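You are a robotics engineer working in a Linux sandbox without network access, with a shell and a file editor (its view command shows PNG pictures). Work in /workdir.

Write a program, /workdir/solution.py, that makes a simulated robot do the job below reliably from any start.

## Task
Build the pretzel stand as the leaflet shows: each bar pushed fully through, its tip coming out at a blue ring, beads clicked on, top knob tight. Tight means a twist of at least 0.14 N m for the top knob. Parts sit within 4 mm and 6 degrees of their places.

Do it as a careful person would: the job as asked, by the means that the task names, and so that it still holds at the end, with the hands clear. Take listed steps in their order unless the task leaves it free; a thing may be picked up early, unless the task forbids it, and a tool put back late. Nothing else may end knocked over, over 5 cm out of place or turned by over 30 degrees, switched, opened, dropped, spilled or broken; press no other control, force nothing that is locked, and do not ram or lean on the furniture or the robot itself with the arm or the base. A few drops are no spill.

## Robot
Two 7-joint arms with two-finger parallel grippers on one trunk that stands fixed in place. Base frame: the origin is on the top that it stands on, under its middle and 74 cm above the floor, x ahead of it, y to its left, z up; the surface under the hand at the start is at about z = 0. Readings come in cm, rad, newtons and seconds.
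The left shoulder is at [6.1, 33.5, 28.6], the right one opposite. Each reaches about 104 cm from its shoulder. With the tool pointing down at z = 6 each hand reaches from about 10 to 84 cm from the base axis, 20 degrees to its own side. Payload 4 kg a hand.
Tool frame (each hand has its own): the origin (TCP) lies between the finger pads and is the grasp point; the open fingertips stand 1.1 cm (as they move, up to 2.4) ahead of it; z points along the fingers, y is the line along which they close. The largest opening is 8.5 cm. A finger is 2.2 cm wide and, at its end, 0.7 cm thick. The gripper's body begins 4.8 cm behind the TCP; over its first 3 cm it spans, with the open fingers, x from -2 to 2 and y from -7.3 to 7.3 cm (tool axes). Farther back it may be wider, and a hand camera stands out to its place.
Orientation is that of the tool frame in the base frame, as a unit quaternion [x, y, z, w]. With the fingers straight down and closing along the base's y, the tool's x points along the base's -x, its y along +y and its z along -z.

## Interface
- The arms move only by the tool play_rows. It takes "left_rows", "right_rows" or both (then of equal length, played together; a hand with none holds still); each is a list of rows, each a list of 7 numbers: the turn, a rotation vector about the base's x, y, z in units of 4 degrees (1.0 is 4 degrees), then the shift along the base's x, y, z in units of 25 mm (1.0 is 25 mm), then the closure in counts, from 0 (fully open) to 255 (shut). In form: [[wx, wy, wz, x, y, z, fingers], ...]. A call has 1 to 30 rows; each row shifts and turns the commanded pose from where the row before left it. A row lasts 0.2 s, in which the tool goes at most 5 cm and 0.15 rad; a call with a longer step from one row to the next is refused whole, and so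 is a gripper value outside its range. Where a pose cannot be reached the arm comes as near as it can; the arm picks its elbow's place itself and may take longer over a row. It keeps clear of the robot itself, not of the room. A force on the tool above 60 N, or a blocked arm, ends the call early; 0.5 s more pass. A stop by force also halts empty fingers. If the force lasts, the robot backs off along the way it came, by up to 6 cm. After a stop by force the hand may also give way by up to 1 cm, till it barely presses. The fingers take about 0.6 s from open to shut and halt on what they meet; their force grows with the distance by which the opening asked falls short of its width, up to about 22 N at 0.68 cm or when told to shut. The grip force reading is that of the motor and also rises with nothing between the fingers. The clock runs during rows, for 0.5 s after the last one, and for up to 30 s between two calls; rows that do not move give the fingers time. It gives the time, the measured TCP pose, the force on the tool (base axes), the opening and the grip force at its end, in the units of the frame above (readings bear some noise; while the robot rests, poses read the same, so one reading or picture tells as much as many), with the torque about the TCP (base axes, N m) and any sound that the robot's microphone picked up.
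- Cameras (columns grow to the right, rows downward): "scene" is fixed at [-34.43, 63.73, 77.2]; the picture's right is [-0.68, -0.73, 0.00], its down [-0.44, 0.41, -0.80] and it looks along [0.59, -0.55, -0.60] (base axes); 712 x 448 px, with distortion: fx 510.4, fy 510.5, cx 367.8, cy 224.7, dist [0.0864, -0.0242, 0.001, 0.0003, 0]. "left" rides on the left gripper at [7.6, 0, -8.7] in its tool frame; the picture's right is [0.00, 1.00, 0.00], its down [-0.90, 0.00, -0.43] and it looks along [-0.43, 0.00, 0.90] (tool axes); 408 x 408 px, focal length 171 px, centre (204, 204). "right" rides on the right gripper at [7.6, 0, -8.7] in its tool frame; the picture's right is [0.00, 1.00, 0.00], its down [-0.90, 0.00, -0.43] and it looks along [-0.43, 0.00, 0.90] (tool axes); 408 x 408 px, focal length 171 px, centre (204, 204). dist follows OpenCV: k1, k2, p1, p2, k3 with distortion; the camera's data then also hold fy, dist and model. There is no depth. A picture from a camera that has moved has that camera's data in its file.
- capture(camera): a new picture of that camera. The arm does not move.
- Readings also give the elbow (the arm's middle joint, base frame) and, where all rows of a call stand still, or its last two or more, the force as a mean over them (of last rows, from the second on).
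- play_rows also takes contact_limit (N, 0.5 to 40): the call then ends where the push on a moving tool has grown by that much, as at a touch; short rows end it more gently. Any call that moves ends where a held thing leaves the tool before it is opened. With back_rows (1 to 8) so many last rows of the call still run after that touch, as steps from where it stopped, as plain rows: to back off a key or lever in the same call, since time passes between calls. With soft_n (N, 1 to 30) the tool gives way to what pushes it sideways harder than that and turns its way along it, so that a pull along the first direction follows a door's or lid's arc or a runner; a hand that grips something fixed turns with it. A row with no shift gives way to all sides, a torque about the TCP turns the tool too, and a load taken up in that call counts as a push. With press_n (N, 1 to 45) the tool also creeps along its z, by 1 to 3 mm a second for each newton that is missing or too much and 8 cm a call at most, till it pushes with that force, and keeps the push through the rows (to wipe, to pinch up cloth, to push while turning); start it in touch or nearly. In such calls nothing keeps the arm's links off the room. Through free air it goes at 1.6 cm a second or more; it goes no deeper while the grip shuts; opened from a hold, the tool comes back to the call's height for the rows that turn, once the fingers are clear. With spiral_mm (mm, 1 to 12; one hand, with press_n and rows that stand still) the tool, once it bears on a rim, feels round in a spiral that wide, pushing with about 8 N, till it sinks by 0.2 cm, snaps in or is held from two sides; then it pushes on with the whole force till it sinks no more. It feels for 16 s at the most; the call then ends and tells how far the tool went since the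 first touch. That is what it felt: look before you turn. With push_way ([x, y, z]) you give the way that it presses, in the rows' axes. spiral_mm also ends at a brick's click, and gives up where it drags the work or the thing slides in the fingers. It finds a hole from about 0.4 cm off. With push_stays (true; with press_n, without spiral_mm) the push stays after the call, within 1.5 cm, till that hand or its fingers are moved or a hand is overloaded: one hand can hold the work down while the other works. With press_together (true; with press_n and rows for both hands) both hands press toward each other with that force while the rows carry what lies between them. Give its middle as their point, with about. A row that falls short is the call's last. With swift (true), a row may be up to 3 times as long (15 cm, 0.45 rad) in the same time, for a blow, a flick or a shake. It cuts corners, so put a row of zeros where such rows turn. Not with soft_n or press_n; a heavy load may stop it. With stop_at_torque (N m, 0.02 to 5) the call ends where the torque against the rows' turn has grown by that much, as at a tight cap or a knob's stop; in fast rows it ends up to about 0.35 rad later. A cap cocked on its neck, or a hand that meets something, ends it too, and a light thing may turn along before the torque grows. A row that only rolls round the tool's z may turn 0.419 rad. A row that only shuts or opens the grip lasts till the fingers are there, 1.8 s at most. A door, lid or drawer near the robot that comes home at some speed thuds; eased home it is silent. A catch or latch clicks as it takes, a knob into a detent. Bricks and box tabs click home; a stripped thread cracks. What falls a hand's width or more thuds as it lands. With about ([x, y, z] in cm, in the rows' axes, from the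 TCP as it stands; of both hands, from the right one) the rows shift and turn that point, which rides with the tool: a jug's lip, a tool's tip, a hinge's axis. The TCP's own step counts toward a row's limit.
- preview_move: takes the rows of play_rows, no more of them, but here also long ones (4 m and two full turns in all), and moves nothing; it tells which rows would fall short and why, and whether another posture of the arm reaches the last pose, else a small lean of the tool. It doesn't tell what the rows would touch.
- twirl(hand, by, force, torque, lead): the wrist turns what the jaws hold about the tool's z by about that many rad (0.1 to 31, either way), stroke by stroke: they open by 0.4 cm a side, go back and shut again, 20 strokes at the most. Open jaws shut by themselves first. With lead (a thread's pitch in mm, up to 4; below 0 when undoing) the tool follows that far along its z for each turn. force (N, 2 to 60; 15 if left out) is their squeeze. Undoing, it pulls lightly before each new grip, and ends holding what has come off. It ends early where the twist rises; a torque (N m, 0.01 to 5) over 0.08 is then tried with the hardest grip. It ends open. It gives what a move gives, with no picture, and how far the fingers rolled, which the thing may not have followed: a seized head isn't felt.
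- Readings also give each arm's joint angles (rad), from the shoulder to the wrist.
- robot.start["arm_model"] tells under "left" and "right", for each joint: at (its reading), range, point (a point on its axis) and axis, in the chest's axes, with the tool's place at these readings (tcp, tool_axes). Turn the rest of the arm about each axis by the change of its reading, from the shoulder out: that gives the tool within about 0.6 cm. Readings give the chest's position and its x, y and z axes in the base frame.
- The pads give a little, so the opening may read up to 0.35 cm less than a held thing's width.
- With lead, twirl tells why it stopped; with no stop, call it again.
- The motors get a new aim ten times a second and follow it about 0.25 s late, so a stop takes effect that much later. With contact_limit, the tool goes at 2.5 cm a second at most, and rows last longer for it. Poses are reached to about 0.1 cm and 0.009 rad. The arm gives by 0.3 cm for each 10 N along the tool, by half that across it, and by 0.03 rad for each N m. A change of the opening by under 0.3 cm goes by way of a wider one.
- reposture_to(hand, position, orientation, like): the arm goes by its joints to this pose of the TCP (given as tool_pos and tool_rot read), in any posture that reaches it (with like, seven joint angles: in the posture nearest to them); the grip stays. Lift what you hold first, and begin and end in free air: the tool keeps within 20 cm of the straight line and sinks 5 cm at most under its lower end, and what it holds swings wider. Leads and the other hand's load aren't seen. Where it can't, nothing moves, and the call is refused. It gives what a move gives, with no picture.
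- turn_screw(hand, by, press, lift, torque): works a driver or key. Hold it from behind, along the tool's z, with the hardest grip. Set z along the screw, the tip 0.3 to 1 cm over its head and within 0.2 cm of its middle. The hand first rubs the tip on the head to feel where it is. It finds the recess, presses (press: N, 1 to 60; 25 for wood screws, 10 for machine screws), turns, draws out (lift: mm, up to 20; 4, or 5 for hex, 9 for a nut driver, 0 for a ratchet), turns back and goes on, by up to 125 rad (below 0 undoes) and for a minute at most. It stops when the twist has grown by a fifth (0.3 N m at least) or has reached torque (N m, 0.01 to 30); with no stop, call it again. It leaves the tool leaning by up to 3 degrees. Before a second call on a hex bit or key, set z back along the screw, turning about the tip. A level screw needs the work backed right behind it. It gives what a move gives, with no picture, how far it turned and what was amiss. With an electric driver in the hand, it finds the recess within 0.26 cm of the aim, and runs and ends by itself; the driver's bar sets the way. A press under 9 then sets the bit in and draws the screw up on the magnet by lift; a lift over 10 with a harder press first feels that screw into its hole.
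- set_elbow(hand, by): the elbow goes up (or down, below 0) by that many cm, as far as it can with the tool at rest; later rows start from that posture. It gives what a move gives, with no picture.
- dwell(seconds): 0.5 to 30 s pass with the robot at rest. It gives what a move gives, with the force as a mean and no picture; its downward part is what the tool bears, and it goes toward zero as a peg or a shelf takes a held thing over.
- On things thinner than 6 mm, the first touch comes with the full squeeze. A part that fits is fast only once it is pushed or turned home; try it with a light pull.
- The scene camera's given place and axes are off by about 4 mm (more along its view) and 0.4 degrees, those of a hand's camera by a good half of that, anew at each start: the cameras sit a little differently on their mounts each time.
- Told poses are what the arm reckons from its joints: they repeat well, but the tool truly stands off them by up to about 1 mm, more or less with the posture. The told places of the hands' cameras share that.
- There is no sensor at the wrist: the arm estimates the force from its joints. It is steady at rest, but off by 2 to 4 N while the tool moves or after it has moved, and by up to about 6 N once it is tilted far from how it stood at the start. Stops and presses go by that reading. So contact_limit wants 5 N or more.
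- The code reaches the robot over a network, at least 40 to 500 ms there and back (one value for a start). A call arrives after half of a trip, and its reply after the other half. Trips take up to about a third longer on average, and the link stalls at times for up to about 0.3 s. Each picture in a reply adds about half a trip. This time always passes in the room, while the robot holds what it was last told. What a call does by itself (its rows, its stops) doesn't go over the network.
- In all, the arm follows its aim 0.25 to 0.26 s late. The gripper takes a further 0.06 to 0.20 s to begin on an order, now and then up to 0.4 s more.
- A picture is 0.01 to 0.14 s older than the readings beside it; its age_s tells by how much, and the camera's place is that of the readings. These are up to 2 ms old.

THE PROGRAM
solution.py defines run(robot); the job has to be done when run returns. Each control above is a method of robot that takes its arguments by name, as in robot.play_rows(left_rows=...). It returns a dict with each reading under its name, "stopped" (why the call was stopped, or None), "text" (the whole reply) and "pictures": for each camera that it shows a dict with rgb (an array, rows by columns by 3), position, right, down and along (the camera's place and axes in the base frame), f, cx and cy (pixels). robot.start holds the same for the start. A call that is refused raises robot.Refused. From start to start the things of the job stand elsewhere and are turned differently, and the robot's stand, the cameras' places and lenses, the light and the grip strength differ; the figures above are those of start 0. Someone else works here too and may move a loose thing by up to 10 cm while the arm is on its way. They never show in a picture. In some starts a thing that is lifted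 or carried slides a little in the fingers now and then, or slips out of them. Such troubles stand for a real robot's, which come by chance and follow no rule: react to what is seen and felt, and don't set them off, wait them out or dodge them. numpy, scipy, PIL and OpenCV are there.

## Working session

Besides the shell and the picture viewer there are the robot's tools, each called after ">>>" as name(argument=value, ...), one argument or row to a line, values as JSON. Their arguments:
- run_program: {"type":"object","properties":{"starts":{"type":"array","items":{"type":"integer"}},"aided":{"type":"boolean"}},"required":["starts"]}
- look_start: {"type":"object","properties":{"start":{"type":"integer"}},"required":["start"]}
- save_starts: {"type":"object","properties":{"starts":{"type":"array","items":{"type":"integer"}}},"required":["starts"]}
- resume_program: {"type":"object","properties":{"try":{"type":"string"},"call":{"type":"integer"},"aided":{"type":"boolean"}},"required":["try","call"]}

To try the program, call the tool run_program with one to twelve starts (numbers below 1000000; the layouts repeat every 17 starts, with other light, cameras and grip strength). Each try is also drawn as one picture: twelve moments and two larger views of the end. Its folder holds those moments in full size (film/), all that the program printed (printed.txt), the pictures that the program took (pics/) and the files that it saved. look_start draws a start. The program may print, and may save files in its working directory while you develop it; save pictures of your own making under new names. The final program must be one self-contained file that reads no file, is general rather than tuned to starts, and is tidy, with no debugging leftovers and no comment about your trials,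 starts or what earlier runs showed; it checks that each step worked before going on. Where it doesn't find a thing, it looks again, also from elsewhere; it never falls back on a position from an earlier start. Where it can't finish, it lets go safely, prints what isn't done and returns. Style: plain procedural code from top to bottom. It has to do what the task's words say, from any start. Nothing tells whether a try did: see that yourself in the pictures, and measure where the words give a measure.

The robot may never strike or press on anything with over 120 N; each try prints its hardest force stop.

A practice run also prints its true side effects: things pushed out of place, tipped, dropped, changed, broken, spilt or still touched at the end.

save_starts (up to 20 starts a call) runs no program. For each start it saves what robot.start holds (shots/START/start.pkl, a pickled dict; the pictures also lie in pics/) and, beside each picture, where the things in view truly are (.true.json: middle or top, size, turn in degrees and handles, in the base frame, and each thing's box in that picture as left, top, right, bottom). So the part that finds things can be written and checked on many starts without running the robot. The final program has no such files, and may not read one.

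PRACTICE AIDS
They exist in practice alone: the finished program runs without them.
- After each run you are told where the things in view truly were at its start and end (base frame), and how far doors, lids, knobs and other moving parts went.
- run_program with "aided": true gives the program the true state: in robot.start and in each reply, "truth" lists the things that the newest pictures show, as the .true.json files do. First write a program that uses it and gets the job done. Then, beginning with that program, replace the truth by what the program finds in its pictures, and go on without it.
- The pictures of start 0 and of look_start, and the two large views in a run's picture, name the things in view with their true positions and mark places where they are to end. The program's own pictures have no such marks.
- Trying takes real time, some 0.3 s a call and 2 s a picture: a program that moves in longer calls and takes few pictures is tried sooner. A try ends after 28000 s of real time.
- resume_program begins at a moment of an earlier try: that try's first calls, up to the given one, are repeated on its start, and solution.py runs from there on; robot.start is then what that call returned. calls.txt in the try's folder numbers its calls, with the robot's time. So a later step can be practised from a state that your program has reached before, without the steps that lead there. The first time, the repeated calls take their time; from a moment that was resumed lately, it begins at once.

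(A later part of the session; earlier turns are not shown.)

```bash
cd /workdir && cat arm.py
```

```text
# ---------------------------------------------------------------- the robot's state

state = Record()
MOUNT = frame([7.6, 0, -8.7], [-0.43, 0, 0.9028], Y)


def other(hand):
    return HANDS[hand == "left"]


def call(name, **arguments):
    reply = getattr(state.robot, name)(**arguments)
    if "left_tool_pos" in reply:
        state.reading = reply
        state.snapped |= "snap" in str(reply.get("heard"))
        for hand, load in state.load.items():
            if load:
                load.pose = tool(hand) @ load.in_hand
    return reply


def read(hand, name):
    return np.array(state.reading[f"{hand}_{name}"], float)


def tool(hand):
    pose = shift(read(hand, "tool_pos"))
    pose[:3, :3] = Rotation.from_quat(read(hand, "tool_rot")).as_matrix()
    return pose


def fingertip(opening):
    """How far the fingertips stand ahead of the TCP."""
    return np.sqrt(33.05 - (opening / 2 - 0.55) ** 2) - 3.3


# ---------------------------------------------------------------- reach and clearance

def kinematics(hand, postures):
    """The joints' points and axes and the tool's pose, for each posture."""
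    arm, chest = state.arms[hand], state.chest
    pose = np.tile(np.eye(4), (len(postures), 1, 1))
    points, axes = [], []
    for point, axis, angle in zip(arm["point"] + chest, np.array(arm["axis"]), (postures - arm["at"]).T):
        points.append(pose[:, :3, :3] @ point + pose[:, :3, 3])
        axes.append(pose[:, :3, :3] @ axis)
        joint = np.tile(np.eye(4), (len(postures), 1, 1))
        joint[:, :3, :3] = Rotation.from_rotvec(np.outer(angle, unit(axis))).as_matrix()
        joint[:, :3, 3] = point - joint[:, :3, :3] @ point
        pose = pose @ joint
    x, _, z = np.array(arm["tool_axes"])
    return np.stack(points, 1), np.stack(axes, 1), pose @ frame(arm["tcp"] + chest, z, x)


def solve(hand, goals, postures, rounds):
    """Postures that reach the goals, found from the given ones with the upper arm's roll kept; and which do."""
    for _ in range(rounds):
        points, axes, pose = kinematics(hand, postures)
        miss = np.hstack([(goals[:, :3, 3] - pose[:, :3, 3]) / 30,
                          Rotation.from_matrix(goals[:, :3, :3] @ pose[:, :3, :3].transpose(0, 2, 1)).as_rotvec()])
        effect = np.concatenate([np.cross(axes, pose[:, None, :3, 3] - points) / 30, axes], 2)
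        effect[:, 2] = 0
        step = (effect @ np.linalg.solve(effect.transpose(0, 2, 1) @ effect + 1e-3 * np.eye(6), miss[..., None]))[..., 0]
        postures = postures + step * np.minimum(1, 0.5 / (abs(step).max(1, keepdims=True) + 1e-9))
    return postures, np.linalg.norm(miss, axis=1) < 0.005


def first_postures(hand, goals):
    """Elbow-up postures for the goals: several elbow swings, with the wrist either way over."""
    swings = np.array([0, 0.45, -0.45, 0.9, -0.9, 1.35, -1.35])
    owner = np.repeat(np.arange(len(goals)), len(swings))
    arm = state.arms[hand]
    wrist = apply_all(goals[owner], np.array([[0, 0, -31.0]]))[:, 0] - arm["point"][0]
    seeds = np.tile([0, 0.5, 0, 1.6, 0, 1.0, 0], (len(owner), 1))
    seeds[:, 0] = np.arctan2(wrist[:, 1], wrist[:, 0]) * arm["axis"][0][2]
    seeds[:, 2] = np.tile(swings, len(goals))
    postures, reached = solve(hand, goals[owner], seeds, 22)
    postures, owner = postures[reached], owner[reached]
    flipped = postures * [1, 1, 1, 1, 1, -1, 1] + np.pi * np.array([0, 0, 0, 0, 1, 0, 1])
    return (np.vstack([postures, flipped]) + np.pi) % (2 * np.pi) - np.pi, np.tile(owner, 2)


def apply_all(poses, points):
    return points @ poses[:, :3, :3].transpose(0, 2, 1) + poses[:, None, :3, 3]


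def chain_of_balls(a, b, radius, count):
    return np.column_stack([np.linspace(a, b, count), np.full(count, radius)])


def placed(pose, balls):
    return np.column_stack([apply(pose, balls[:, :3]), balls[:, 3]])


def hand_balls(opening):
    half, tip = opening / 2, fingertip(opening)
    sided = np.array([[0, half + 0.35, tip - 1, 1.0], [0, half + 1.4, tip - 4.3, 1.7], [0, 4.3, -6.3, 2.3], [5.5, 2.6, -15.5, 2.4]])
    return np.vstack([sided, sided * [1, -1, 1, 1], [[0, 0, -7, 2.3], [-4.3, 0, -10, 2.3], [8.2, 0, -9.9, 1.9], [0, 0, -12.5, 4.2]],
                      chain_of_balls(-17 * Z, -27 * Z, 4.3, 3)])


def arm_balls(hand, postures, opening, load=None):
    """The arm as balls (centres for each posture, radii): upper arm and forearm first, then the hand and its load."""
    points, _, pose = kinematics(hand, postures)
    links = [points[:, a, None] + np.linspace(start, 1, 6)[:, None] * (points[:, b] - points[:, a])[:, None]
             for a, b, start in ((1, 3, 0.15), (3, 5, 0.17))]
    balls = hand_balls(opening)
    if load:
        balls = np.vstack([balls, placed(load.in_hand, load.balls)])
    return np.concatenate([*links, apply_all(pose, balls[:, :3])], 1), np.hstack([np.full(6, 5.8), np.full(6, 5.2), balls[:, 3]])


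BALLS = {
    "foot": np.array([[*(radius * level(a) - 1.5 * Z), 1.9] for radius, step in ((5.7, 24), (2.7, 60)) for a in range(0, 360, step)]),
    "post": chain_of_balls(-0.7 * Z, 24.2 * Z, 1.9, 13),
    "bar": np.vstack([chain_of_balls(0.7 * Z, 11 * Z, 0.6, 9), chain_of_balls(-0.6 * Z, -7 * Z, 0.8, 6), [[0, 0, -8.55, 1.15]]]),
    "bead": np.array([[0, 0, 0, 1.15]]),
    "knob": np.array([[0, 0, 0, 1.8]]),
}
TRUNK = np.vstack([[[0, 0, 2, 5.5], [4, 0, 10, 4.5], [-5, 0, 10, 4.5]], chain_of_balls(14 * Z, 100 * Z, 3.0, 22)])


def shoulders():
    return np.vstack([chain_of_balls([*state.arms[hand]["point"][0][:2], 2], state.arms[hand]["point"][1] + state.chest, 5.5, 7)
                      for hand in HANDS] + [[[*(state.arms[hand]["point"][1] + state.chest), 7]] for hand in HANDS])


def obstacles(hand, absent=()):
    """All that this hand must keep off, as balls. The other arm counts with some room to spare."""
    balls = [placed(thing.pose, thing.balls) for thing in state.things if thing not in absent and thing is not state.load[hand]]
    if other(hand) not in absent:
        centres, radii = arm_balls(other(hand), read(other(hand), "joint angles")[None], read(other(hand), "opening"))
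        balls.append(np.column_stack([centres[0], radii + np.clip(radii - 2, 0, 1.5)]))
    return np.vstack([*balls, state.clutter, TRUNK])


def distances(centres, radii, balls):
    return np.array([(cdist(points, balls[:, :3]) - balls[:, 3]).min(1) for points in centres]) - radii


def plane(normal, point):
    return np.append(unit(normal), unit(normal) @ point)


def outside(planes, points):
    """How far points lie outside the convex space behind these planes."""
    return (points @ planes[:, :3].T - planes[:, 3]).max(-1)


def clearance(hand, postures, balls, opening, load=None):
    """The least free space round the arm, for each posture."""
    centres, radii = arm_balls(hand, postures, opening, load)
    room = np.minimum(-outside(state.room, centres), outside(state.leaflet, centres)) - radii + 0.2 * (radii < 1.2)
    upper_arm = np.linalg.norm(centres[:, 12:, None] - centres[:, None, :4], axis=-1).min(-1) - radii[12:] - 6.5
    return np.hstack([room, distances(centres, radii, balls), distances(centres[:, 8:], radii[8:], shoulders()), upper_arm]).min(1)


def within_limits(hand, postures):
    low, high = np.array(state.arms[hand]["range"]).T
    margin = np.array([0.2, 0.2, 0.2, 0.04, 0.2, 0.1, 0.2])
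    return ((postures > low + margin) & (postures < high - margin)).all(1) & (postures[:, 3] > 0.3)


def rank(hand, options, touched=(), absent=(), opening=None, spare=0):
    """Sorts out the options that the arm can follow with so much room to spare, best first.

    An option has a cost and a course of poses. The arm travels to the first one, which must stand clear of all
    that is not absent, and goes straight through the others, where it may meet the touched things.
    """
    opening = read(hand, "opening") if opening is None else opening
    load = None if state.load[hand] in absent else state.load[hand]
    courses = np.array([option.course for option in options])
    first, owner = first_postures(hand, courses[:, 0])
    postures, free = first, np.full(len(first), np.inf)
    for k in range(courses.shape[1]):
        keep = within_limits(hand, postures) & (free > spare)
        if k and keep.any():
            postures, reached = solve(hand, courses[owner, k], postures, 8)
            keep &= reached & within_limits(hand, postures)
        first, owner, postures, free = first[keep], owner[keep], postures[keep], free[keep]
        if not keep.any():
            return []
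        free = np.minimum(free, clearance(hand, postures, obstacles(hand, [*absent, *touched]), opening) if k else
                          clearance(hand, postures, obstacles(hand, absent), opening, load) - 0.3)
    cost = (np.array([option.cost for option in options])[owner] + 0.6 * abs(first[:, 2]) + 0.5 * (first[:, 5] < 0)
            + 0.15 * abs(first - read(hand, "joint angles")).sum(1) - 0.3 * np.minimum(free, 3)
            + state.random.uniform(0, state.variety, len(options))[owner])
    return [Record(**vars(options[owner[k]]), posture=first[k]) for k in np.argsort(cost) if free[k] > spare]


def between(postures, step):
    """The postures along a path through these, at most step (rad) apart."""
    legs = [np.linspace(a, b, int(abs(b - a).max() / step) + 2)[1:] for a, b in zip(postures, postures[1:])]
    return np.vstack(legs)


def find_way(hand, goal):
    """A free path of postures to this one, or None."""
    start, balls, opening, load = read(hand, "joint angles"), obstacles(hand), read(hand, "opening"), state.load[hand]
    ends = np.array([start, goal])
    at_ends = clearance(hand, ends, balls, opening, load)
    count = 500
    shares = np.sort(state.random.uniform(-0.1, 1.1, (count, 2, 1)), axis=1)
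    spread = np.linspace(0.05, 1, count)[:, None, None] * [0.6, 0.5, 0.4, 0.5, 0.6, 0.6, 0.7]
    vias = start + shares * (goal - start) + spread * (state.random.normal(size=(count, 2, 7)) - [0, 0.8, 0, 0, 0, 0, 0])
    paths = [ends] + [np.array([start, *pair, goal]) for pair in vias if within_limits(hand, pair).all()]
    for spare, path in product((2.5, 1.2), paths):
        for step in (0.3, 0.03):
            postures = between(path, step)
            wanted = np.minimum(spare, (at_ends - 0.1 + 4 * abs(postures[:, None] - ends).max(2)).min(1))
            if (clearance(hand, postures, balls, opening, load) < wanted).any():
                break
        else:
            return path
    return None


# ---------------------------------------------------------------- moving

HIGH = 40


def travel(hand, goal, pose=None):
    """Takes the arm through free air to a posture. Tells whether it got there."""
    path = find_way(hand, goal)
    if path is None:
        return False
    legs = between(path, 1.0)
    poses = kinematics(hand, legs)[2]
    poses[-1] = poses[-1] if pose is None else pose
    for posture, pose in zip(legs, poses):
        try:
            reply = call("reposture_to", hand=hand, position=pose[:3, 3].tolist(), like=posture.tolist(),
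                         orientation=Rotation.from_matrix(pose[:3, :3]).as_quat().tolist())
        except state.robot.Refused:
            return False
        check_load(hand)
        if reply["stopped"] or abs(read(hand, "joint angles") - posture).max() > 0.6:
            return False
    return True


def choices(hand, options, **details):
    """The options that the arm can follow, worked out in batches from the cheapest on."""
    options = sorted(options, key=lambda option: option.cost)
    for k in range(0, len(options), 48):
        yield from rank(hand, options[k:k + 48], **details)[:4]


def try_to_go(hand, options, **details):
    """Takes the arm to the start of the best option that it can follow, and returns that option, or None."""
    return next((option for option in islice(choices(hand, options, **details), 6) if travel(hand, option.posture, option.course[0])), None)


def park(hand):
    """Takes the hand high up and out to its own side."""
    side, shoulder = 1 if hand == "left" else -1, [*state.arms[hand]["point"][0][:2], HIGH]
    try_to_go(hand, [Record(cost=abs(a - 15) / 10 + reach / 8, course=[frame(shoulder + reach * level(side * a), -Z, level(b))])
                     for a in range(-75, 46, 15) for reach in (25, 33) for b in range(0, 360, 30)])


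def go(hand, options, **details):
    """Like try_to_go, but if need be an idle other arm makes room, or the way leads over the parking place."""
    option = try_to_go(hand, options, **details)
    if not option and state.closure[other(hand)] < 255:
        park(other(hand))
        option = try_to_go(hand, options, **details)
    if not option and any(choices(hand, options, **details)):
        park(hand)
        option = try_to_go(hand, options, **details)
    if not option:
        raise Trouble(f"the {hand} arm finds no way to its place")
    return option


def play(hand, rows, **options):
    reply = call("play_rows", **{f"{hand}_rows": [[*map(float, row), state.closure[hand]] for row in rows]}, **options)
    check_load(hand)
    return reply


def glide(hand, way, twist=(0, 0, 0), pace=1.5, limit=15):
    """Shifts and turns the tool's aim evenly, by at most pace cm a row. Tells whether it met less than limit N."""
    count = int(np.ceil(max(np.linalg.norm(way) / pace, np.linalg.norm(twist) / 0.08, 1)))
    row = np.hstack([np.degrees(twist) / 4, np.divide(way, 2.5)]) / count
    guard = {"contact_limit": limit} if limit else {}
    return not any(play(hand, [row] * min(30, count - k), **guard)["stopped"] for k in range(0, count, 30))


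def move(hand, goal, limit=15):
    """A straight move that must get to its goal without meeting anything."""
    if not glide(hand, *gap(tool(hand), goal), limit=limit) or np.linalg.norm(gap(tool(hand), goal)[0]) > 0.7:
        raise Trouble(f"the {hand} hand was stopped on its way")


def settle(hand, goal):
    """Brings the tool as exactly to a near pose as its joints' friction lets it."""
    for _ in range(4):
        way, twist = gap(tool(hand), goal)
        if np.linalg.norm(way) > 0.07 or np.linalg.norm(twist) > 0.007:
            move(hand, goal)


def withdraw(hand, by=6):
    glide(hand, -by * tool(hand)[:3, 2])


def open_to(hand, width):
    state.load[hand] = None
    closure = round((8.5 - width) * 30)
    if closure != state.closure[hand]:
        state.closure[hand] = closure
        play(hand, np.zeros((1, 6)))


def shut_on(hand, width):
    """Shuts the fingers gently on a part of this width, then grips it hard."""
    closures = range(state.closure[hand] + 10, round((9.2 - width) * 30), 10)
    call("play_rows", **{f"{hand}_rows": [[0] * 6 + [closure] for closure in [*closures, 255]]})
    state.closure[hand] = 255
    if not -0.55 < read(hand, "opening") - width < 0.35:
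        raise Trouble(f"the {hand} hand did not get hold of its part")


def check_load(hand):
    load = state.load[hand]
    if load and read(hand, "opening") < load.width - 0.6:
        state.load[hand] = None
        state.things.remove(load)
        raise Trouble(f"the {load.kind} slipped out of the {hand} hand")


def look(hand):
    """A picture from a hand's camera, placed by the tool's pose and the camera's mount."""
    picture = call("capture", camera=hand)["pictures"][hand]
    view = Record(hand=hand, rgb=picture["rgb"].astype(np.float32), base=tool(hand) @ MOUNT, mount=state.mount[hand],
                  centre=np.array([picture["cx"], picture["cy"]]) - 0.5, focal=picture["f"])
    view.pose = view.base @ view.mount.pose
    view.cover = np.full(view.rgb.shape[:2], 1000, np.float32)
    view.cover[280:] = 0
    balls = [TRUNK, shoulders()]
    for owner in HANDS:
        cover(view, [apply(tool(owner), corners) for corners in finger_boxes(read(owner, "opening"))])
        centres, radii = arm_balls(owner, read(owner, "joint angles")[None], read(owner, "opening"))
        balls.append(np.column_stack([centres[0], radii])[:12 if owner == hand else None])
    cover(view, [ball[:3] + ovoid(ball[3], ball[3])[::3] * 1.1 for ball in np.vstack(balls) if ball[3] > 1.8])
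    return view


def finger_boxes(opening):
    half, tip = opening / 2, fingertip(opening)
    for side in (1, -1):
        yield box((-1.1, 1.1), (side * half, side * (half + 0.7)), (tip - 3.75, tip))
        yield box((-1.4, 1.4), (side * (half + 0.7), side * (half + 1.4)), (tip - 6, tip - 1))
        yield box((-2, 2), (side * (half + 0.2), side * 6.5), (-9, tip - 4))
```

```bash
cd /workdir && cat see.py
```

```text
# ---------------------------------------------------------------- the table from above

CELL = 0.3
CELLS = np.stack(np.meshgrid(np.arange(-30, 90, CELL), np.arange(-80, 85, CELL), 0.0, indexing="ij"), -1)[:, :, 0]


def colours(view, height):
    """A view laid onto a level plane: which cells show, and which have each colour, as judged against the table."""
    pixels, depth = project(view, (CELLS + height * Z).reshape(-1, 3))
    pixels, depth = pixels.reshape(*CELLS.shape[:2], 2), depth.reshape(CELLS.shape[:2])
    shown = (depth > 2) & (pixels > 1).all(-1) & (pixels < np.array(view.rgb.shape[1::-1]) - 2).all(-1)
    shown &= sample(view.cover, pixels) > depth
    red, _, blue = np.log(sample(cv2.GaussianBlur(view.rgb, (0, 0), 0.7), pixels) + 3).transpose(2, 0, 1)
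    if view.hand not in state.table_tone:
        state.table_tone[view.hand] = np.percentile((red - blue)[shown & (abs(CELLS[..., 0] - 28) < 17) & (abs(CELLS[..., 1]) < 35)], 25)
    tones, places = np.dstack([red - blue, red]), CELLS + Z
    warmth, light = red - blue - state.table_tone[view.hand], 0 * red
    for _ in range(3):
        table = (shown & (abs(warmth) < 0.07))[::5, ::5]
        if table.sum() > 200:
            trend = np.linalg.lstsq(places[::5, ::5][table], tones[::5, ::5][table], rcond=None)[0]
            warmth, light = (tones - places @ trend).transpose(2, 0, 1)
    return shown, {"table": abs(warmth) < 0.07, "blue": warmth < -0.35, "warm": warmth > 0.3, "light": (warmth > 0.25) & (light > -0.05)}


def shares(views, height):
    """For each colour and cell, the share of the views showing that cell which see this colour there."""
    seen, sums = np.zeros(CELLS.shape[:2], np.float32), {}
    for view in views:
        shown, masks = colours(view, height)
        seen += shown
        sums = {colour: sums.get(colour, 0) + (mask & shown).astype(np.float32) for colour, mask in masks.items()}
    return {colour: np.where(seen > 0, total / np.maximum(seen, 1), np.nan) for colour, total in sums.items()}


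def largest_patch(mask, width):
    """The cells of the largest patch that is at least this wide."""
    mask = cv2.morphologyEx(mask.astype(np.uint8), cv2.MORPH_OPEN, np.ones((int(width / CELL) | 1,) * 2))
    count, labels, sizes, _ = cv2.connectedComponentsWithStats(mask)
    if count < 2:
        raise Trouble("the table and the leaflet cannot be made out")
    return CELLS[labels == 1 + sizes[1:, cv2.CC_STAT_AREA].argmax()][::7]


def straight_side(points, headings):
    """Of these outward headings, the one along which the points end in the longest straight edge."""
    reaches = (points @ level(a) for a in headings)
    return level(headings[np.argmax([(reach > np.percentile(reach, 99.8) - 1.5).sum() for reach in reaches])])


def find_room(seen):
    """The table stands in a corner: walls run along its far and right sides."""
    points = largest_patch(seen["table"] > 0.6, 3)
    ahead = straight_side(points, np.arange(-65, 25, 0.5))
    sides = [ahead, np.cross(ahead, Z), -ahead, np.cross(Z, ahead)]
    state.table = np.array([[*side, max((points @ side).max(), (shoulders()[:, :3] @ side).max() + 10)] for side in sides])
    state.room = np.vstack([state.table + np.outer([-1.5, -1.5, 25, 30], [0, 0, 0, 1]), plane(-Z, 0 * Z), plane(Z, 100 * Z)])


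def find_leaflet(seen):
    """The leaflet leans back from its front edge; the arms keep out of the wedge behind that."""
    paper = cv2.blur(((seen["table"] < 0.25) & (seen["warm"] < 0.6)).astype(np.float32), (7, 7)) > 0.5
    points = largest_patch(paper & (outside(state.table, CELLS) < -1), 4)
    front = straight_side(points, heading(state.table[2]) + np.arange(-40, 40, 0.5))
    along, edge = np.cross(front, Z), (points @ front).max() * front
    ends = points[(edge - points) @ front < 6] @ along
    state.leaflet = np.array([plane(front + 0.5 * Z, edge), plane(Z, 27 * Z),
                              [*along, max(ends.max(), ends.min() + 42) + 1], [*-along, 1 - ends.min()]])


# ---------------------------------------------------------------- finding the parts

LYING = frame([0, 0, 0], X, Z)
KINDS = {
    "foot": Record(colour="warm", rests=[shift(0, 0, 3)], headings=[0], least=0.5, variants=[turn(Z, a) for a in range(0, 90, 11)]),
    "post": Record(colour="warm", rests=[shift(-11.4, 0, 1.5) @ LYING], headings=range(0, 180, 3), least=0.55,
                   variants=[end @ turn(Z, a) for end in (np.eye(4), shift(0, 0, 22.8) @ turn(X, 180)) for a in range(0, 360, 90)],
                   width=3.0, opening=5.5, hand="right"),
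    "bar": Record(colour="light", rests=[shift(-1, 0, 1.6) @ LYING], headings=range(0, 360, 4), least=0.6,
                  variants=[np.eye(4), shift(0, 0, 1.9) @ turn(X, 180)], width=1.5, opening=3.0, hand="left"),
    "knob": Record(colour="warm", rests=[shift(0, 0, 1.8)], headings=[0], least=0.45, variants=[np.eye(4)],
                   width=3.4, opening=5.2, hand="right"),
    "bead": Record(colour="blue", rests=[shift(0, 0, 1.05), shift(0, 0, 4.1)], headings=[0], least=0.3, variants=[np.eye(4)],
                   width=2.25, opening=4.0, hand="right"),
}
ROUND = ("bead", "knob")
SEATS = [("post", np.eye(4)),
         *[(kind, entry(k) @ shift(0, 0, depth)) for k in range(4) for kind, depth in (("bar", 0), ("bead", 11.5))],
         ("knob", shift(0, 0, 26.8))]
STAND_DOUBT = [0.3, 0.3, 0.1, 0.7, 0.7, 2]
LOOKOUTS = [((36, 20), (36, -20)), ((14, 10), (24, -45)), ((36, 50), (52, -25))]


def new_thing(kind, pose):
    return Record(kind=kind, shape=SHAPES[kind], balls=BALLS[kind], pose=pose, match=0, upright=False)


def copy(thing, **changes):
    return Record(**{**vars(thing), **changes})


def loose(kind):
    return [thing for thing in state.things if thing.kind == kind and thing is not state.stand and thing not in state.seated]


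def neighbours(thing):
    """What else may stand in the way of seeing this thing."""
    return [near for near in state.things if near is not thing
            and (near is state.stand or np.linalg.norm(near.pose[:2, 3] - thing.pose[:2, 3]) < 25)]


def doubts_along(thing, axes, shifts, turns):
    """Doubts that are given along the axes of this pose, in the thing's own axes. Round parts keep their turn."""
    shifts, turns = np.sqrt(np.square([shifts, turns]) @ np.square(axes[:3, :3].T @ thing.pose[:3, :3]))
    return {thing: [*shifts, *turns * (thing.kind not in ROUND)]}


def resting(thing):
    """The doubts about a thing at rest. A bar may lie on its rack or on the table; all else lies flat."""
    lift, tilt = (0.3, 1) if thing.kind == "bar" else (0.01, 0.02)
    return doubts_along(thing, np.eye(4), [0.7, 0.7, lift], [tilt, tilt, 3])


def held(hand):
    """The doubts about a part that may have slid between the fingers."""
    return doubts_along(state.load[hand], tool(hand), [0.25, 0.08, 0.25], [0.8, 2, 0.8])


def footprint(kind, pose, corner=CELLS[0, 0], size=CELLS.shape[:2], margin=0.0):
    """The cells that a part covers when seen from straight above."""
    mask = np.zeros(size, np.uint8)
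    for part in SHAPES[kind]:
        cells = (apply(pose, part.corners) - corner)[:, 1::-1] / CELL
        cv2.fillConvexPoly(mask, cv2.convexHull(np.round(cells * 16).astype(np.int32)), 1, shift=4)
    return cv2.distanceTransform(1 - mask, cv2.DIST_L2, 3) * CELL <= margin


def likely_poses(kind, layers, taken):
    """Resting poses in which this kind of part fills its outline with its colour and has none around it, best first."""
    about = KINDS[kind]
    half = int(abs(apply(about.rests[0], np.vstack([part.corners for part in SHAPES[kind]]))[:, :2]).max() / CELL) + 8
    best, which, poses = np.zeros(taken.shape, np.float32), np.zeros(taken.shape, int), []
    for rest in about.rests:
        share = np.nan_to_num(layers(rest[2, 3])[about.colour], nan=0.2) * ~taken
        for pose in (turn(Z, a) @ rest for a in about.headings):
            body, rim, ring = (footprint(kind, pose, -half * CELL, (2 * half + 1,) * 2, margin) for margin in (0, 0.5, 1.4))
            score = cv2.filter2D(share, -1, (body / body.sum() - (ring & ~rim) / (ring & ~rim).sum()).astype(np.float32))
            which[score > best], best = len(poses), np.maximum(best, score)
            poses.append(pose)
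    while (best * ~taken).max() > 0.35:
        cell = np.unravel_index((best * ~taken).argmax(), best.shape)
        pose = shift(CELLS[cell]) @ poses[which[cell]]
        best[footprint(kind, pose, margin=0.6)] = 0
        yield pose


def best_fit(thing, poses, views, doubts_about, others=()):
    """Of a thing's fits from several first guesses, the one that the pictures confirm best."""
    trials = [copy(thing, pose=pose) for pose in poses]
    for trial in trials:
        fit(views, doubts_about(trial), others)
    return max(trials, key=lambda trial: trial.match)


def find_parts(kind, count, views, layers, taken):
    """Adds to the known things up to count parts of this kind, lying on cells that are not yet taken."""
    about = KINDS[kind]
    for pose in islice(likely_poses(kind, layers, taken), count + 3 if count else 0):
        guess = new_thing(kind, pose)
        thing = best_fit(guess, [pose @ variant for variant in about.variants], views, resting, neighbours(guess))
        if thing.match > about.least:
            state.things.append(thing)
            taken |= footprint(kind, thing.pose, margin=0.8)
        if len(loose(kind)) == count:
            break
    return loose(kind)


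def find_stand(views):
    """Finds the post in the foot, and those parts of the step in hand that sit at their places already."""
    known = state.stand or new_thing("post", state.foot.pose)
    base = frame(state.foot.pose[:3, 3], Z, known.pose[:3, 0])
    stand = best_fit(known, [base @ turn(Z, a) for a in range(0, 360, 45)], views,
                     lambda trial: {trial: [0.3, 0.3, 0.05, 0.3, 0.3, 15]}, [state.foot])
    if stand.match < 0.5:
        return
    state.stand = stand
    state.things.append(stand)
    state.secured = max(state.secured, 1)
    for kind, seat in SEATS[state.secured:state.secured + 2]:
        seat = state.seated[0].pose @ shift(0, 0, 11.5) if state.seated else stand.pose @ seat
        depths = range(-9, 1) if kind == "bar" else (0, 0.6)
        part = best_fit(new_thing(kind, seat), [seat @ shift(0, 0, d) for d in depths], views,
                        lambda trial: {trial: [0.1, 0.1, 0.5, 1, 1, 0]}, state.things)
        if part.match < 0.55:
            break
        state.seated.append(part)
        state.things.append(part)


def find_things(views):
    """Makes out the room and all parts anew. Tells whether none is missing."""
    before, layers = state.things, cache(partial(shares, views))
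    find_room(layers(0))
    find_leaflet(layers(0))
    taken = (outside(state.table, CELLS) > 0) | (outside(state.leaflet, CELLS) < 0)
    state.things, state.seated = [], []
    for pose in islice(likely_poses("foot", layers, taken), 1):
        fit(views, {**resting(new_thing("foot", pose)), **{mount: [0.3] * 6 for mount in state.mount.values() if not mount.known}})
    if find_parts("foot", 1, views, layers, taken):
        state.foot, = state.things
        if state.stand or not find_parts("post", 1, views, layers, taken):
            find_stand(views)
    if not loose("post") and state.stand not in state.things:
        state.things += [thing for thing in before if thing is state.stand]
        return False
    if state.stand:
        views = [copy(view, cover=view.cover.copy()) for view in views]
        for view, thing in product(views, [state.stand, *state.seated]):
            cover(view, [apply(thing.pose, part.corners) for part in thing.shape if part.facing is None])
        layers = cache(partial(shares, views))
    due = [kind for kind, _ in SEATS[state.secured + len(state.seated):]]
    found = [len(find_parts(kind, due.count(kind), views, layers, taken)) == due.count(kind) for kind in ("bar", "knob", "bead")]
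    for thing in state.things:
        thing.upright = not state.troubles or any(old.upright and np.linalg.norm(old.pose[:3, 3] - thing.pose[:3, 3]) < 0.6 for old in before)
    cells = CELLS[::4, ::4][((layers(1.05)["warm"] > 0.6) & ~taken)[::4, ::4]]
    state.clutter = np.column_stack([cells + 0.4 * Z, np.full(len(cells), 0.7)])
    return all(found)


def look_round(hand, spot):
    """Pictures all round from over this spot or near it, between which only the wrist rolls."""
    park(other(hand))
    steps = [[x, y, 0] for x in range(-18, 19, 6) for y in range(-18, 19, 6)]
    option = go(hand, [Record(cost=np.linalg.norm(step) / 2, way=way,
                              course=[frame(np.add(spot, step), -Z, level(a + way * b)) for b in range(0, 289, 36)])
                       for step in steps for way in (1, -1) for a in range(0, 360, 30)])
    views = [look(hand)]
    for _ in range(4):
        play(hand, [[0, 0, option.way * 6, 0, 0, 0]] * 3)
        views.append(look(hand))
    return views


def calibrate(hand):
    """Finds how the camera sits on the hand, by rolling it close over the foot and the post."""
    post, = loose("post")
    views = look_round(hand, [*(state.foot.pose[:2, 3] + apply(post.pose, [0, 0, 11.4])[:2]) / 2, 14])
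    doubts = {trial: resting(trial)[trial] for trial in map(copy, state.things)}
    fit(views, {**doubts, state.mount[hand]: [0.3] * 6}, reaches=(8, 8, 6, 4, 3, 2, 2, 1.5, 1.5))
    if max(thing.match for thing in doubts if thing.kind in ("foot", "post")) < 0.7:
        state.mount[hand].pose = np.eye(4)
        raise Trouble(f"the {hand} camera could not be checked against the parts")
    state.mount[hand].known = True


def survey():
    """Looks over the table, from further places as long as a part is missing."""
    views = []
    for spots in LOOKOUTS:
        for hand, spot in zip(HANDS, spots):
            views += look_round(hand, [*spot, HIGH])
        complete = find_things(views)
        unknown = [hand for hand in HANDS[::-1] if not state.mount[hand].known]
        if unknown and loose("post"):
            for hand in unknown:
                calibrate(hand)
            complete = find_things(views)
        if complete:
            break
    if not loose("post") and state.stand not in state.things:
        raise Trouble("the foot or the post is not to be seen")
```

```bash
cd /workdir && sed -n 1,420p job.py
```

```text
# ---------------------------------------------------------------- looking closely

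def watch(hand, target, azimuths, elevations=(40, 30, 50), ranges=(19, 23), spare=0):
    """A picture of the target from the first of these directions that the hand can take."""
    open_to(hand, 8.5)
    options = []
    for (i, azimuth), (j, elevation), (k, distance), (m, up) in product(*map(enumerate, (azimuths, elevations, ranges, (Z, -Z)))):
        out = (turn(Z, azimuth) @ turn(Y, -elevation))[:3, 0]
        camera = frame(target + distance * out, -out, np.cross(up, out)) @ turn(X, -14)
        options.append(Record(cost=0.2 * i + 0.4 * j + 0.3 * k + 0.2 * m, course=[camera @ inverse(MOUNT)]))
    go(hand, options, spare=spare)
    return look(hand)


def confirm(views, doubts, others=None):
    """Fits things anew to fresh pictures. The first picture's arm sets the frame; another arm may differ a little."""
    views = [view if view.hand == views[0].hand else copy(view, mount=copy(view.mount)) for view in views]
    mounts = {view.mount: [0.15, 0.15, 0.15, 0.1, 0.1, 0.1] for view in views if view.hand != views[0].hand}
    others = others or {near: None for thing in doubts for near in neighbours(thing)}
    expected = {thing: thing.pose for thing in doubts}
    fit(views, {**doubts, **mounts}, others)
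    if min(thing.match for thing in doubts) < 0.7:
        wider = {thing: np.multiply(doubt, 3) for thing, doubt in doubts.items()}
        fit(views, {**wider, **mounts}, others, reaches=(18, 14, 10, 7, 5, 3, 2, 1.5, 1.5))
    worst = min(doubts, key=lambda thing: thing.match)
    if worst.match < 0.45:
        for thing, pose in expected.items():
            thing.pose = pose
        raise Trouble(f"the {worst.kind} is not where it was expected")
    for hand, load in state.load.items():
        if load in doubts:
            load.in_hand = inverse(tool(hand)) @ load.pose


def examine(thing):
    """Finds out from three sides which way up a bead or the knob lies."""
    hand = min(HANDS, key=lambda hand: np.linalg.norm(thing.pose[:2, 3] - state.arms[hand]["point"][0][:2]) - 25 * (hand == "right"))
    park(other(hand))
    views = []
    for azimuth in (0, 120, 240):
        try:
            views.append(watch(hand, thing.pose[:3, 3], azimuth + np.array([0, 25, -25, 50, -50]), (40, 60), (15, 18, 22)))
        except Trouble:
            continue
    place = shift(thing.pose[:3, 3])
    poses = [place, place @ turn(X, 180)] + [place @ turn(Z, a) @ turn(Y, 100) for a in range(0, 360, 30)]
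    found = best_fit(thing, poses, views, lambda trial: {trial: [0.4, 0.4, 0.4, 12, 12, 0]}, neighbours(thing))
    if found.match < 0.5:
        raise Trouble(f"the {thing.kind} is not where it was expected")
    thing.upright = found.pose[2, 2] > 0.85
    thing.pose = shift(found.pose[:3, 3]) if thing.upright else found.pose


# ---------------------------------------------------------------- picking up and putting down

def grip(at, lean, back, flip=0):
    """The tool's pose on a part: it comes from the part's x side, leans toward its z and aims at this point of its axis."""
    return shift(0, 0, at) @ frame([0, 0, 0], -X, Z) @ turn(Y, lean) @ shift(0, 0, -back) @ turn(Z, flip)


BAR_GRIP, BEAD_GRIP, KNOB_GRIP = grip(-1.6, 45, 1.7), grip(0.74, -45, 1.28), grip(0, -90, 0.9)
WORK_GRIPS = {"post": grip(9, -45, 1.84, 180), "bar": BAR_GRIP, "bead": BEAD_GRIP, "knob": KNOB_GRIP}


def off_table(pose, width):
    """The tool's pose, raised if need be so that the fingertips stay off the table."""
    tips = apply(pose, box((-1.1, 1.1), (-width / 2 - 0.7, width / 2 + 0.7), (fingertip(width),)))
    return shift(0, 0, max(0, 0.2 - tips[:, 2].min())) @ pose


def grasps(kind, pose, grips):
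    """Options for taking a part with these grips, from each side of it that is open to a hand."""
    if kind == "post":
        sides = [(0, turn(Z, a)) for a in range(0, 360, 90) if (pose @ turn(Z, a))[2, 0] > 0.6]
    elif kind == "bar" or abs(pose[2, 2]) < 0.85:
        top = turn(Z, heading(pose[2, :2]))
        sides = [(abs(a) / 12, top @ turn(Z, a)) for a in ((0, 20, -20, 35, -35) if kind == "bar" else (0,))]
    else:
        sides = [(0, turn(Z, a)) for a in range(0, 360, 20)]
    options = []
    for (cost, side), (k, hold) in product(sides, enumerate(grips)):
        goal = off_table(pose @ side @ hold, KINDS[kind].width)
        options.append(Record(cost=cost + 0.3 * k, side=side, grip=hold, course=[goal @ shift(0, 0, -6), goal, shift(0, 0, 6) @ goal]))
    return options


def can_pick(hand, thing, grips):
    return bool(rank(hand, grasps(thing.kind, thing.pose, grips), [thing], [other(hand)], KINDS[thing.kind].opening))


def take(hand, thing, goal):
    """Moves the open hand in along its fingers and shuts it on a part."""
    move(hand, goal @ shift(0, 0, -2.5))
    settle(hand, goal)
    shut_on(hand, KINDS[thing.kind].width)
    thing.width, thing.in_hand, thing.rested = read(hand, "opening"), inverse(tool(hand)) @ thing.pose, thing.pose
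    state.load[hand] = thing


def pick(hand, thing, grips):
    """Takes a part up, after a fresh look at it."""
    about = KINDS[thing.kind]
    options = grasps(thing.kind, thing.pose, grips)
    if not rank(hand, options, [thing], opening=about.opening):
        park(other(hand))
    open_to(hand, about.opening)
    option = go(hand, options, touched=[thing])
    confirm([look(hand)], resting(thing))
    goal = off_table(thing.pose @ option.side @ option.grip, about.width)
    if thing.kind != "post":
        thing.pose = thing.pose @ option.side
    take(hand, thing, goal)
    glide(hand, 6 * Z, limit=None)
    confirm([look(hand)], held(hand))


def carried(hand, pose):
    """The tool's pose that brings its load to this pose."""
    return pose @ inverse(state.load[hand].in_hand)


def from_path(balls, start, end):
    """How far these balls are, along the table, from the straight path between two points."""
    way = (end - start)[:2]
    along = np.clip((balls[:, :2] - start[:2]) @ way / max(way @ way, 1e-6), 0, 1)
    return np.linalg.norm(balls[:, :2] - start[:2] - np.outer(along, way), axis=1) - balls[:, 3]


def free_places(thing, hand):
    """Poses on the bare table, out of the stand's way, from which the part can be taken for its job."""
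    about = KINDS[thing.kind]
    if thing.kind == "post":
        rest = about.rests[0] @ turn(Z, -90 * round(heading(thing.rested[2, :2]) / 90))
    else:
        rest = shift(-1, 0, 0.9) @ turn(Y, 2) @ LYING if thing.kind == "bar" else about.rests[0]
    balls = np.vstack([obstacles(hand, [other(hand)]), shoulders()])
    start, end = state.foot.pose[:3, 3], (state.site or state.foot).pose[:3, 3]
    wanted = np.array([34, 38 if about.hand == "left" else -20, 0]) + state.random.normal(0, 5 * state.variety, 3)
    spots = sorted(CELLS[::10, ::10].reshape(-1, 3), key=lambda spot: np.linalg.norm(spot - wanted))
    for spot, a in product(spots, range(0, 360, 30) if len(about.headings) > 1 else [0]):
        pose = shift(spot) @ turn(Z, a) @ rest
        body = placed(pose, thing.balls)
        if (max(outside(state.table, body[:, :3])) < -8 and min(outside(state.leaflet, body[:, :3])) > 3
                and from_path(body, start, end).min() > 11 and distances(body[None, :, :3], body[:, 3], balls).min() > 3
                and rank(about.hand, grasps(thing.kind, pose, [WORK_GRIPS[thing.kind]])[::5], [thing], [thing, other(about.hand)], about.opening)):
            yield pose


def put_down(hand):
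    """Lays the load on a free place; a bead or the knob is turned toward standing upright as far as the grip allows."""
    thing = state.load[hand]
    round_part = thing.kind in ROUND
    tilt = max(0, np.degrees(np.arccos(np.clip(inverse(thing.in_hand)[2, 2], -1, 1) * -1)) - 48) if round_part else 0
    options = []
    for k, place in enumerate(islice(free_places(thing, hand), 150)):
        poses = [place @ turn(Z, a) @ turn(Y, -tilt) for a in (range(0, 360, 30) if round_part else [0])]
        ways = [Record(cost=0.1 * k, pose=pose, course=[shift(0, 0, 5) @ goal, goal, goal @ shift(0, 0, -5)])
                for pose in poses for goal in [off_table(carried(hand, pose), thing.width)]]
        if rank(hand, ways, absent=[other(hand)]):
            options += ways
        if len(options) >= 4 * len(ways):
            break
    if not options:
        raise Trouble(f"there is no free place for the {thing.kind}")
    option = go(hand, options)
    with suppress(Trouble):
        confirm([look(hand)], held(hand))
    glide(hand, *gap(tool(hand), off_table(carried(hand, option.pose), thing.width)), pace=0.5, limit=7)
    open_to(hand, KINDS[thing.kind].opening)
    withdraw(hand, 5)
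    thing.pose = shift(*thing.pose[:2, 3], option.pose[2, 3]) @ frame([0, 0, 0], option.pose[:3, 2], option.pose[:3, 0])
    thing.upright = thing.upright and thing.pose[2, 2] > 0.99


def shift_aside(thing):
    """Brings a part to a handier place, with whichever hand and grip can get at it."""
    if thing.kind not in ROUND:
        at, back = (11.5, 1.5) if thing.kind == "post" else (-1.6, 1.7)
        grips = [grip(at, lean, back, flip) for lean in (0, 25, -25, 45, -45) for flip in (0, 180)]
    elif thing.upright:
        grips = [grip(0, -90, 1.6), grip(0.74, -45, 1.28)]
    else:
        tilt = np.degrees(np.arccos(np.clip(thing.pose[2, 2], -1, 1)))
        grips = [grip(0, tilt - lean - 90, KINDS[thing.kind].width / -2 + 2.95, flip) for lean in (45, 30, 10, -20) for flip in (0, 180)]
    hand = KINDS[thing.kind].hand
    hands = [hand for hand in (hand, other(hand)) if can_pick(hand, thing, grips)]
    if not hands:
        raise Trouble(f"no hand can get at the {thing.kind}")
    pick(hands[0], thing, grips)
    put_down(hands[0])


def make_ready(kind):
    """A part of this kind that lies so that its hand can take it for the job; one is shifted if there is none."""
    for _ in range(5):
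        parts = sorted(loose(kind), key=lambda thing: (kind in ROUND and not thing.upright, -thing.pose[0, 3]))
        if not parts:
            raise Trouble(f"no {kind} is to be seen")
        for thing in parts:
            if kind in ROUND and not thing.upright:
                examine(thing)
            if (thing.upright or kind not in ROUND) and can_pick(KINDS[kind].hand, thing, [WORK_GRIPS[kind]]):
                return thing
        shift_aside(parts[state.troubles % len(parts)])
    raise Trouble(f"the {kind} could not be brought within reach")


def fetch(thing):
    pick(KINDS[thing.kind].hand, thing, [WORK_GRIPS[thing.kind]])


# ---------------------------------------------------------------- the post

def wiggle(hand, way, radius):
    """Presses the load along a way while it is turned to and fro and led round in small circles."""
    phase = np.linspace(0, 2 * np.pi, 25)[:, None]
    across, along = frame([0, 0, 0], way, X + Y + Z)[:3, :2].T
    circles = radius * np.sin(phase / 2) * (np.cos(3 * phase) * across + np.sin(3 * phase) * along)
    path = np.hstack([5 * np.sin(2 * phase) * way / 4, circles / 2.5])
    play(hand, np.diff(path, axis=0), press_n=7, push_way=way.tolist(), about=(state.load[hand].pose - tool(hand))[:3, 3].tolist())


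def set_post():
    """Stands the post in the foot's socket."""
    post, foot = make_ready("post"), state.foot
    park("left")
    fetch(post)
    option = go("right", [Record(cost=0, side=turn(Z, a), course=[carried("right", foot.pose @ turn(Z, a) @ shift(0, 0, z)) for z in (7, 0)])
                          for a in range(0, 360, 90)], touched=[foot])
    foot.pose = foot.pose @ option.side
    foot_doubt = {foot: [0.7, 0.7, 0.01, 0, 0, 0.5]}
    confirm([look("right")], foot_doubt)
    move("right", carried("right", foot.pose @ shift(0, 0, 3.3)))
    across = heading(tool("right")[:3, 1])
    try:
        watch("left", apply(foot.pose, [0, 0, 5]), [across + side + a for a in (0, 20, -20, 40, -40) for side in (0, 180)], (25, 35), (24, 29), 3)
        hands = HANDS[::-1]
    except Trouble:
        hands = ["right"]
    for _ in range(3):
        for _ in range(2):
            confirm([look(hand) for hand in hands], {**held("right"), **foot_doubt})
            settle("right", carried("right", foot.pose @ shift(0, 0, 3)))
        glide("right", -3.5 * Z, pace=0.3, limit=7)
        if post.pose[2, 3] > foot.pose[2, 3] + 0.3:
            wiggle("right", -Z, 0.15)
        confirm([look(hand) for hand in hands], {**held("right"), **foot_doubt})
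        if post.pose[2, 3] < foot.pose[2, 3] + 0.6:
            break
        glide("right", (foot.pose[2, 3] + 3.3 - post.pose[2, 3]) * Z, limit=None)
    else:
        raise Trouble("the post did not go into the foot")
    open_to("right", 5.5)
    withdraw("right")
    post.pose = frame(foot.pose[:3, 3], Z, post.pose[:3, 0])
    confirm([look(hand) for hand in hands], {post: [0.3, 0.3, 0.3, 1, 1, 2], foot: [0.3, 0.3, 0.05, 0, 0, 0]})
    if post.pose[2, 3] > foot.pose[2, 3] + 0.35:
        raise Trouble("the post does not sit fully in the foot")
    state.stand, state.secured = post, 1


def holding(k):
    """The tool's pose on the post while bar k goes in: from the far side, a little above the hole."""
    return turn(Z, ENTRY_SIDES[k] + 180) @ grip(min(HOLE_HEIGHTS[k] + 2.2, 23.2), -45, 1.84, 180)


BACKING, PUSHING = grip(-10.75, 0, 1.2, 180), grip(13.65, 0, 1.2)


def steadying(lean, roll):
    return grip(-8.42, lean, 1.0, roll)


def standing(site, k):
    """The stand's pose at the site when hole k is being worked on."""
    return site.pose @ turn(Z, -ENTRY_SIDES[k])


def choose_site():
    """The place and heading for the stand at which both arms have room for all steps and the least is in the way."""
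    start = state.foot.pose[:3, 3]
    small = loose("bead") + loose("knob")
    fixed = np.vstack([obstacles("left", [*small, state.foot, state.stand, "right"]), shoulders()])
    sites = []
    for spot in [start, *CELLS[::7, ::7].reshape(-1, 3) + 3 * Z]:
        if (spot[0] > 15 and outside(state.table, spot) < -16 and outside(state.leaflet, spot * [1, 1, 0]) > 12
                and (from_path(fixed, start, spot) > np.minimum(8.5, from_path(fixed, start, start) - 0.1)).all()):
            in_way = [thing for thing in small if from_path(placed(thing.pose, thing.balls), start, spot)[0] < 8.3]
            crowding = sum(np.linalg.norm(thing.pose[:2, 3] - spot[:2]) < 12 for thing in small)
            cost = np.linalg.norm(spot[:2] - [37, 3]) / 6 + np.linalg.norm(spot - start) / 30 + 1.5 * len(in_way) + 0.4 * crowding
            sites += [Record(pose=frame(spot, Z, level(90 + a)), in_way=in_way, cost=cost + abs(a) / 12) for a in (0, 12, -12, 24, -24, 36, -36)]
    sites.sort(key=lambda site: site.cost)
    jobs = [("right", 3, [[inverse(entry(3)) @ turn(Z, a) @ shift(0, 0, z) @ KNOB_GRIP for z in (33, 24)] for a in (0, 180)]),
            ("left", 3, [[steadying(80, 0) @ shift(0, 0, d) for d in (-5, 0)]])]
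    for k in (0, 3):
        jobs += [("left", k, [[shift(0, 0, d) @ BAR_GRIP for d in (-15, 0)]]), ("left", k, [[BACKING]]), ("right", k, [[PUSHING]]),
                 ("right", k, [[inverse(entry(k)) @ holding(k) @ shift(0, 0, d) for d in (-6, 0)]]),
                 ("right", k, [[shift(0, 0, 15) @ BEAD_GRIP]])]
    for spare, first in product((2.0, 0.5), range(0, min(len(sites), 900), 30)):
        fitting = sites[first:first + 30]
        for hand, k, courses in jobs:
            options = [Record(cost=0, site=site, course=standing(site, k) @ entry(k) @ np.array(course))
                       for site, course in product(fitting, courses)]
            good = rank(hand, options, absent=[*state.things, other(hand)], opening=4, spare=spare) if options else []
            fitting = [site for site in fitting if any(option.site is site for option in good)]
        if fitting:
            return fitting[0]
    raise Trouble("there is no room to build the stand")


def find_foot(hand):
    confirm([look(hand)], {state.foot: [0.3, 0.3, 0, 0, 0, 0]})
    state.stand.pose = frame(state.foot.pose[:3, 3], Z, state.stand.pose[:3, 0])


def slide_stand():
    """Slides the foot with the post to its site, after clearing the way."""
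    state.site = choose_site()
    for thing in state.site.in_way:
        if not thing.upright:
            examine(thing)
        shift_aside(thing)
    way = (state.site.pose[:3, 3] - state.foot.pose[:3, 3]) * [1, 1, 0]
    if np.linalg.norm(way) < 1.5:
        return
    options = []
    for side, lean, by in product(range(0, 360, 90), (-45, -35, -55), range(-120, 121, 40)):
        hold = turn(Z, side) @ grip(4.7, lean, 1.84, 180)
        course = [shift(way * share) @ state.stand.pose @ turn(Z, by * share) @ hold for share in np.linspace(0, 1, 5)]
        options.append(Record(cost=abs(lean + 45) / 15 + abs(by) / 60, grip=hold, by=by,
                              course=[course[0] @ shift(0, 0, -6), *course, course[-1] @ shift(0, 0, -6)]))
    hand = "right" if rank("right", options, [state.stand, state.foot], ["left"], 5.5) else "left"
    park(other(hand))
    open_to(hand, 5.5)
    option = go(hand, options, touched=[state.stand, state.foot])
    find_foot(hand)
    settle(hand, state.stand.pose @ option.grip)
    shut_on(hand, 3.0)
    goal = shift(way + 0.03 * Z) @ state.stand.pose @ turn(Z, option.by) @ option.grip
    arrived = glide(hand, *gap(state.stand.pose @ option.grip, goal), pace=0.5, limit=18)
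    pose = tool(hand) @ inverse(option.grip)
    state.foot.pose = frame([*pose[:2, 3], state.foot.pose[2, 3]], Z, pose[:3, 0])
    state.stand.pose = state.foot.pose.copy()
    open_to(hand, 5.5)
    withdraw(hand)
    if not arrived:
        raise Trouble("the stand met something as it slid")
    find_foot(hand)


def turn_stand(k):
    """Turns the stand by the top of its post till the plain mouth of hole k faces the left arm."""
    stand = state.stand
    angle = (heading(standing(state.site, k)[:3, 0]) - heading(stand.pose[:3, 0]) + 180) % 360 - 180
    if abs(angle) < 6:
        return
    base = frame(stand.pose[:3, 3], Z, stand.pose[:3, 0])
    options = [Record(cost=abs(by) / 90, by=by, course=[base @ turn(Z, a) @ grip(24.5, -90, 8),
                                                         *[base @ turn(Z, a + by * share) @ grip(24.5, -90, 0) for share in np.linspace(0, 1, 7)]])
               for by in (angle, angle - 360 * np.sign(angle)) for a in range(0, 360, 90)]
    park("left")
    open_to("right", 6.5)
    option = go("right", options, touched=[stand])
    move("right", option.course[1])
    shut_on("right", 3.2)
    start = tool("right")
    glide("right", [0, 0, 0], np.radians(option.by) * Z, limit=None)
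    turned = turn(Z, heading(tool("right")[:3, 0]) - heading(start[:3, 0]))
    for thing in state.seated:
        thing.pose = base @ turned @ inverse(base) @ thing.pose
    stand.pose = base @ turned
    open_to("right", 6.5)
    withdraw("right", 8)


# ---------------------------------------------------------------- the bars and their beads

def side_view(k, depth):
    """A picture by the right hand from beside bar k, aimed at this depth along it."""
    hole = state.stand.pose @ entry(k)
    return watch("right", apply(hole, [0, 0, depth]), [heading(hole[:3, 2]) + side * a for a in (75, 60, 90, 45) for side in (1, -1)])


def hold_post(k):
    goal = state.stand.pose @ holding(k)
    open_to("right", 5.5)
    go("right", [Record(cost=0, course=[goal @ shift(0, 0, -6), goal])], touched=[state.stand, *state.seated])
    settle("right", goal)
    shut_on("right", 3.0)


def at_hole(k, depth, rise=0):
    """The left tool's pose that brings its bar this far short of its seat in hole k."""
    return carried("left", state.stand.pose @ entry(k) @ shift(rise, 0, -depth))


def thread_bar(k):
    """The left hand fetches a bar and enters its tip into hole k, while the right one holds the post."""
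    stand = state.stand
    fetch(make_ready("bar"))
    go("left", [Record(cost=0, course=[at_hole(k, depth) for depth in (15, 7, 0)])], touched=[stand])
    side_view(k, -3)
    for _ in range(2):
        confirm([look("left"), look("right")], {**held("left"), stand: STAND_DOUBT})
        settle("left", at_hole(k, 12.8))
    hold_post(k)
    for rise in (0, 0.15, -0.15, 0.3, -0.3):
        confirm([look("left")], {state.load["left"]: [0.02, 0.1, 0.02, 1, 0.1, 0], stand: [0.3, 0.3, 0, 0.3, 0.3, 1]})
        settle("left", at_hole(k, 12.2, rise))
        way = (stand.pose @ entry(k))[:3, 2]
        if glide("left", 3.2 * way, pace=0.3, limit=7):
            return
        glide("left", -1.5 * way, limit=None)
    raise Trouble("the bar did not go into its hole")


def short_of_seat(bar, k):
    return -(inverse(state.stand.pose @ entry(k)) @ bar.pose)[2, 3]
```

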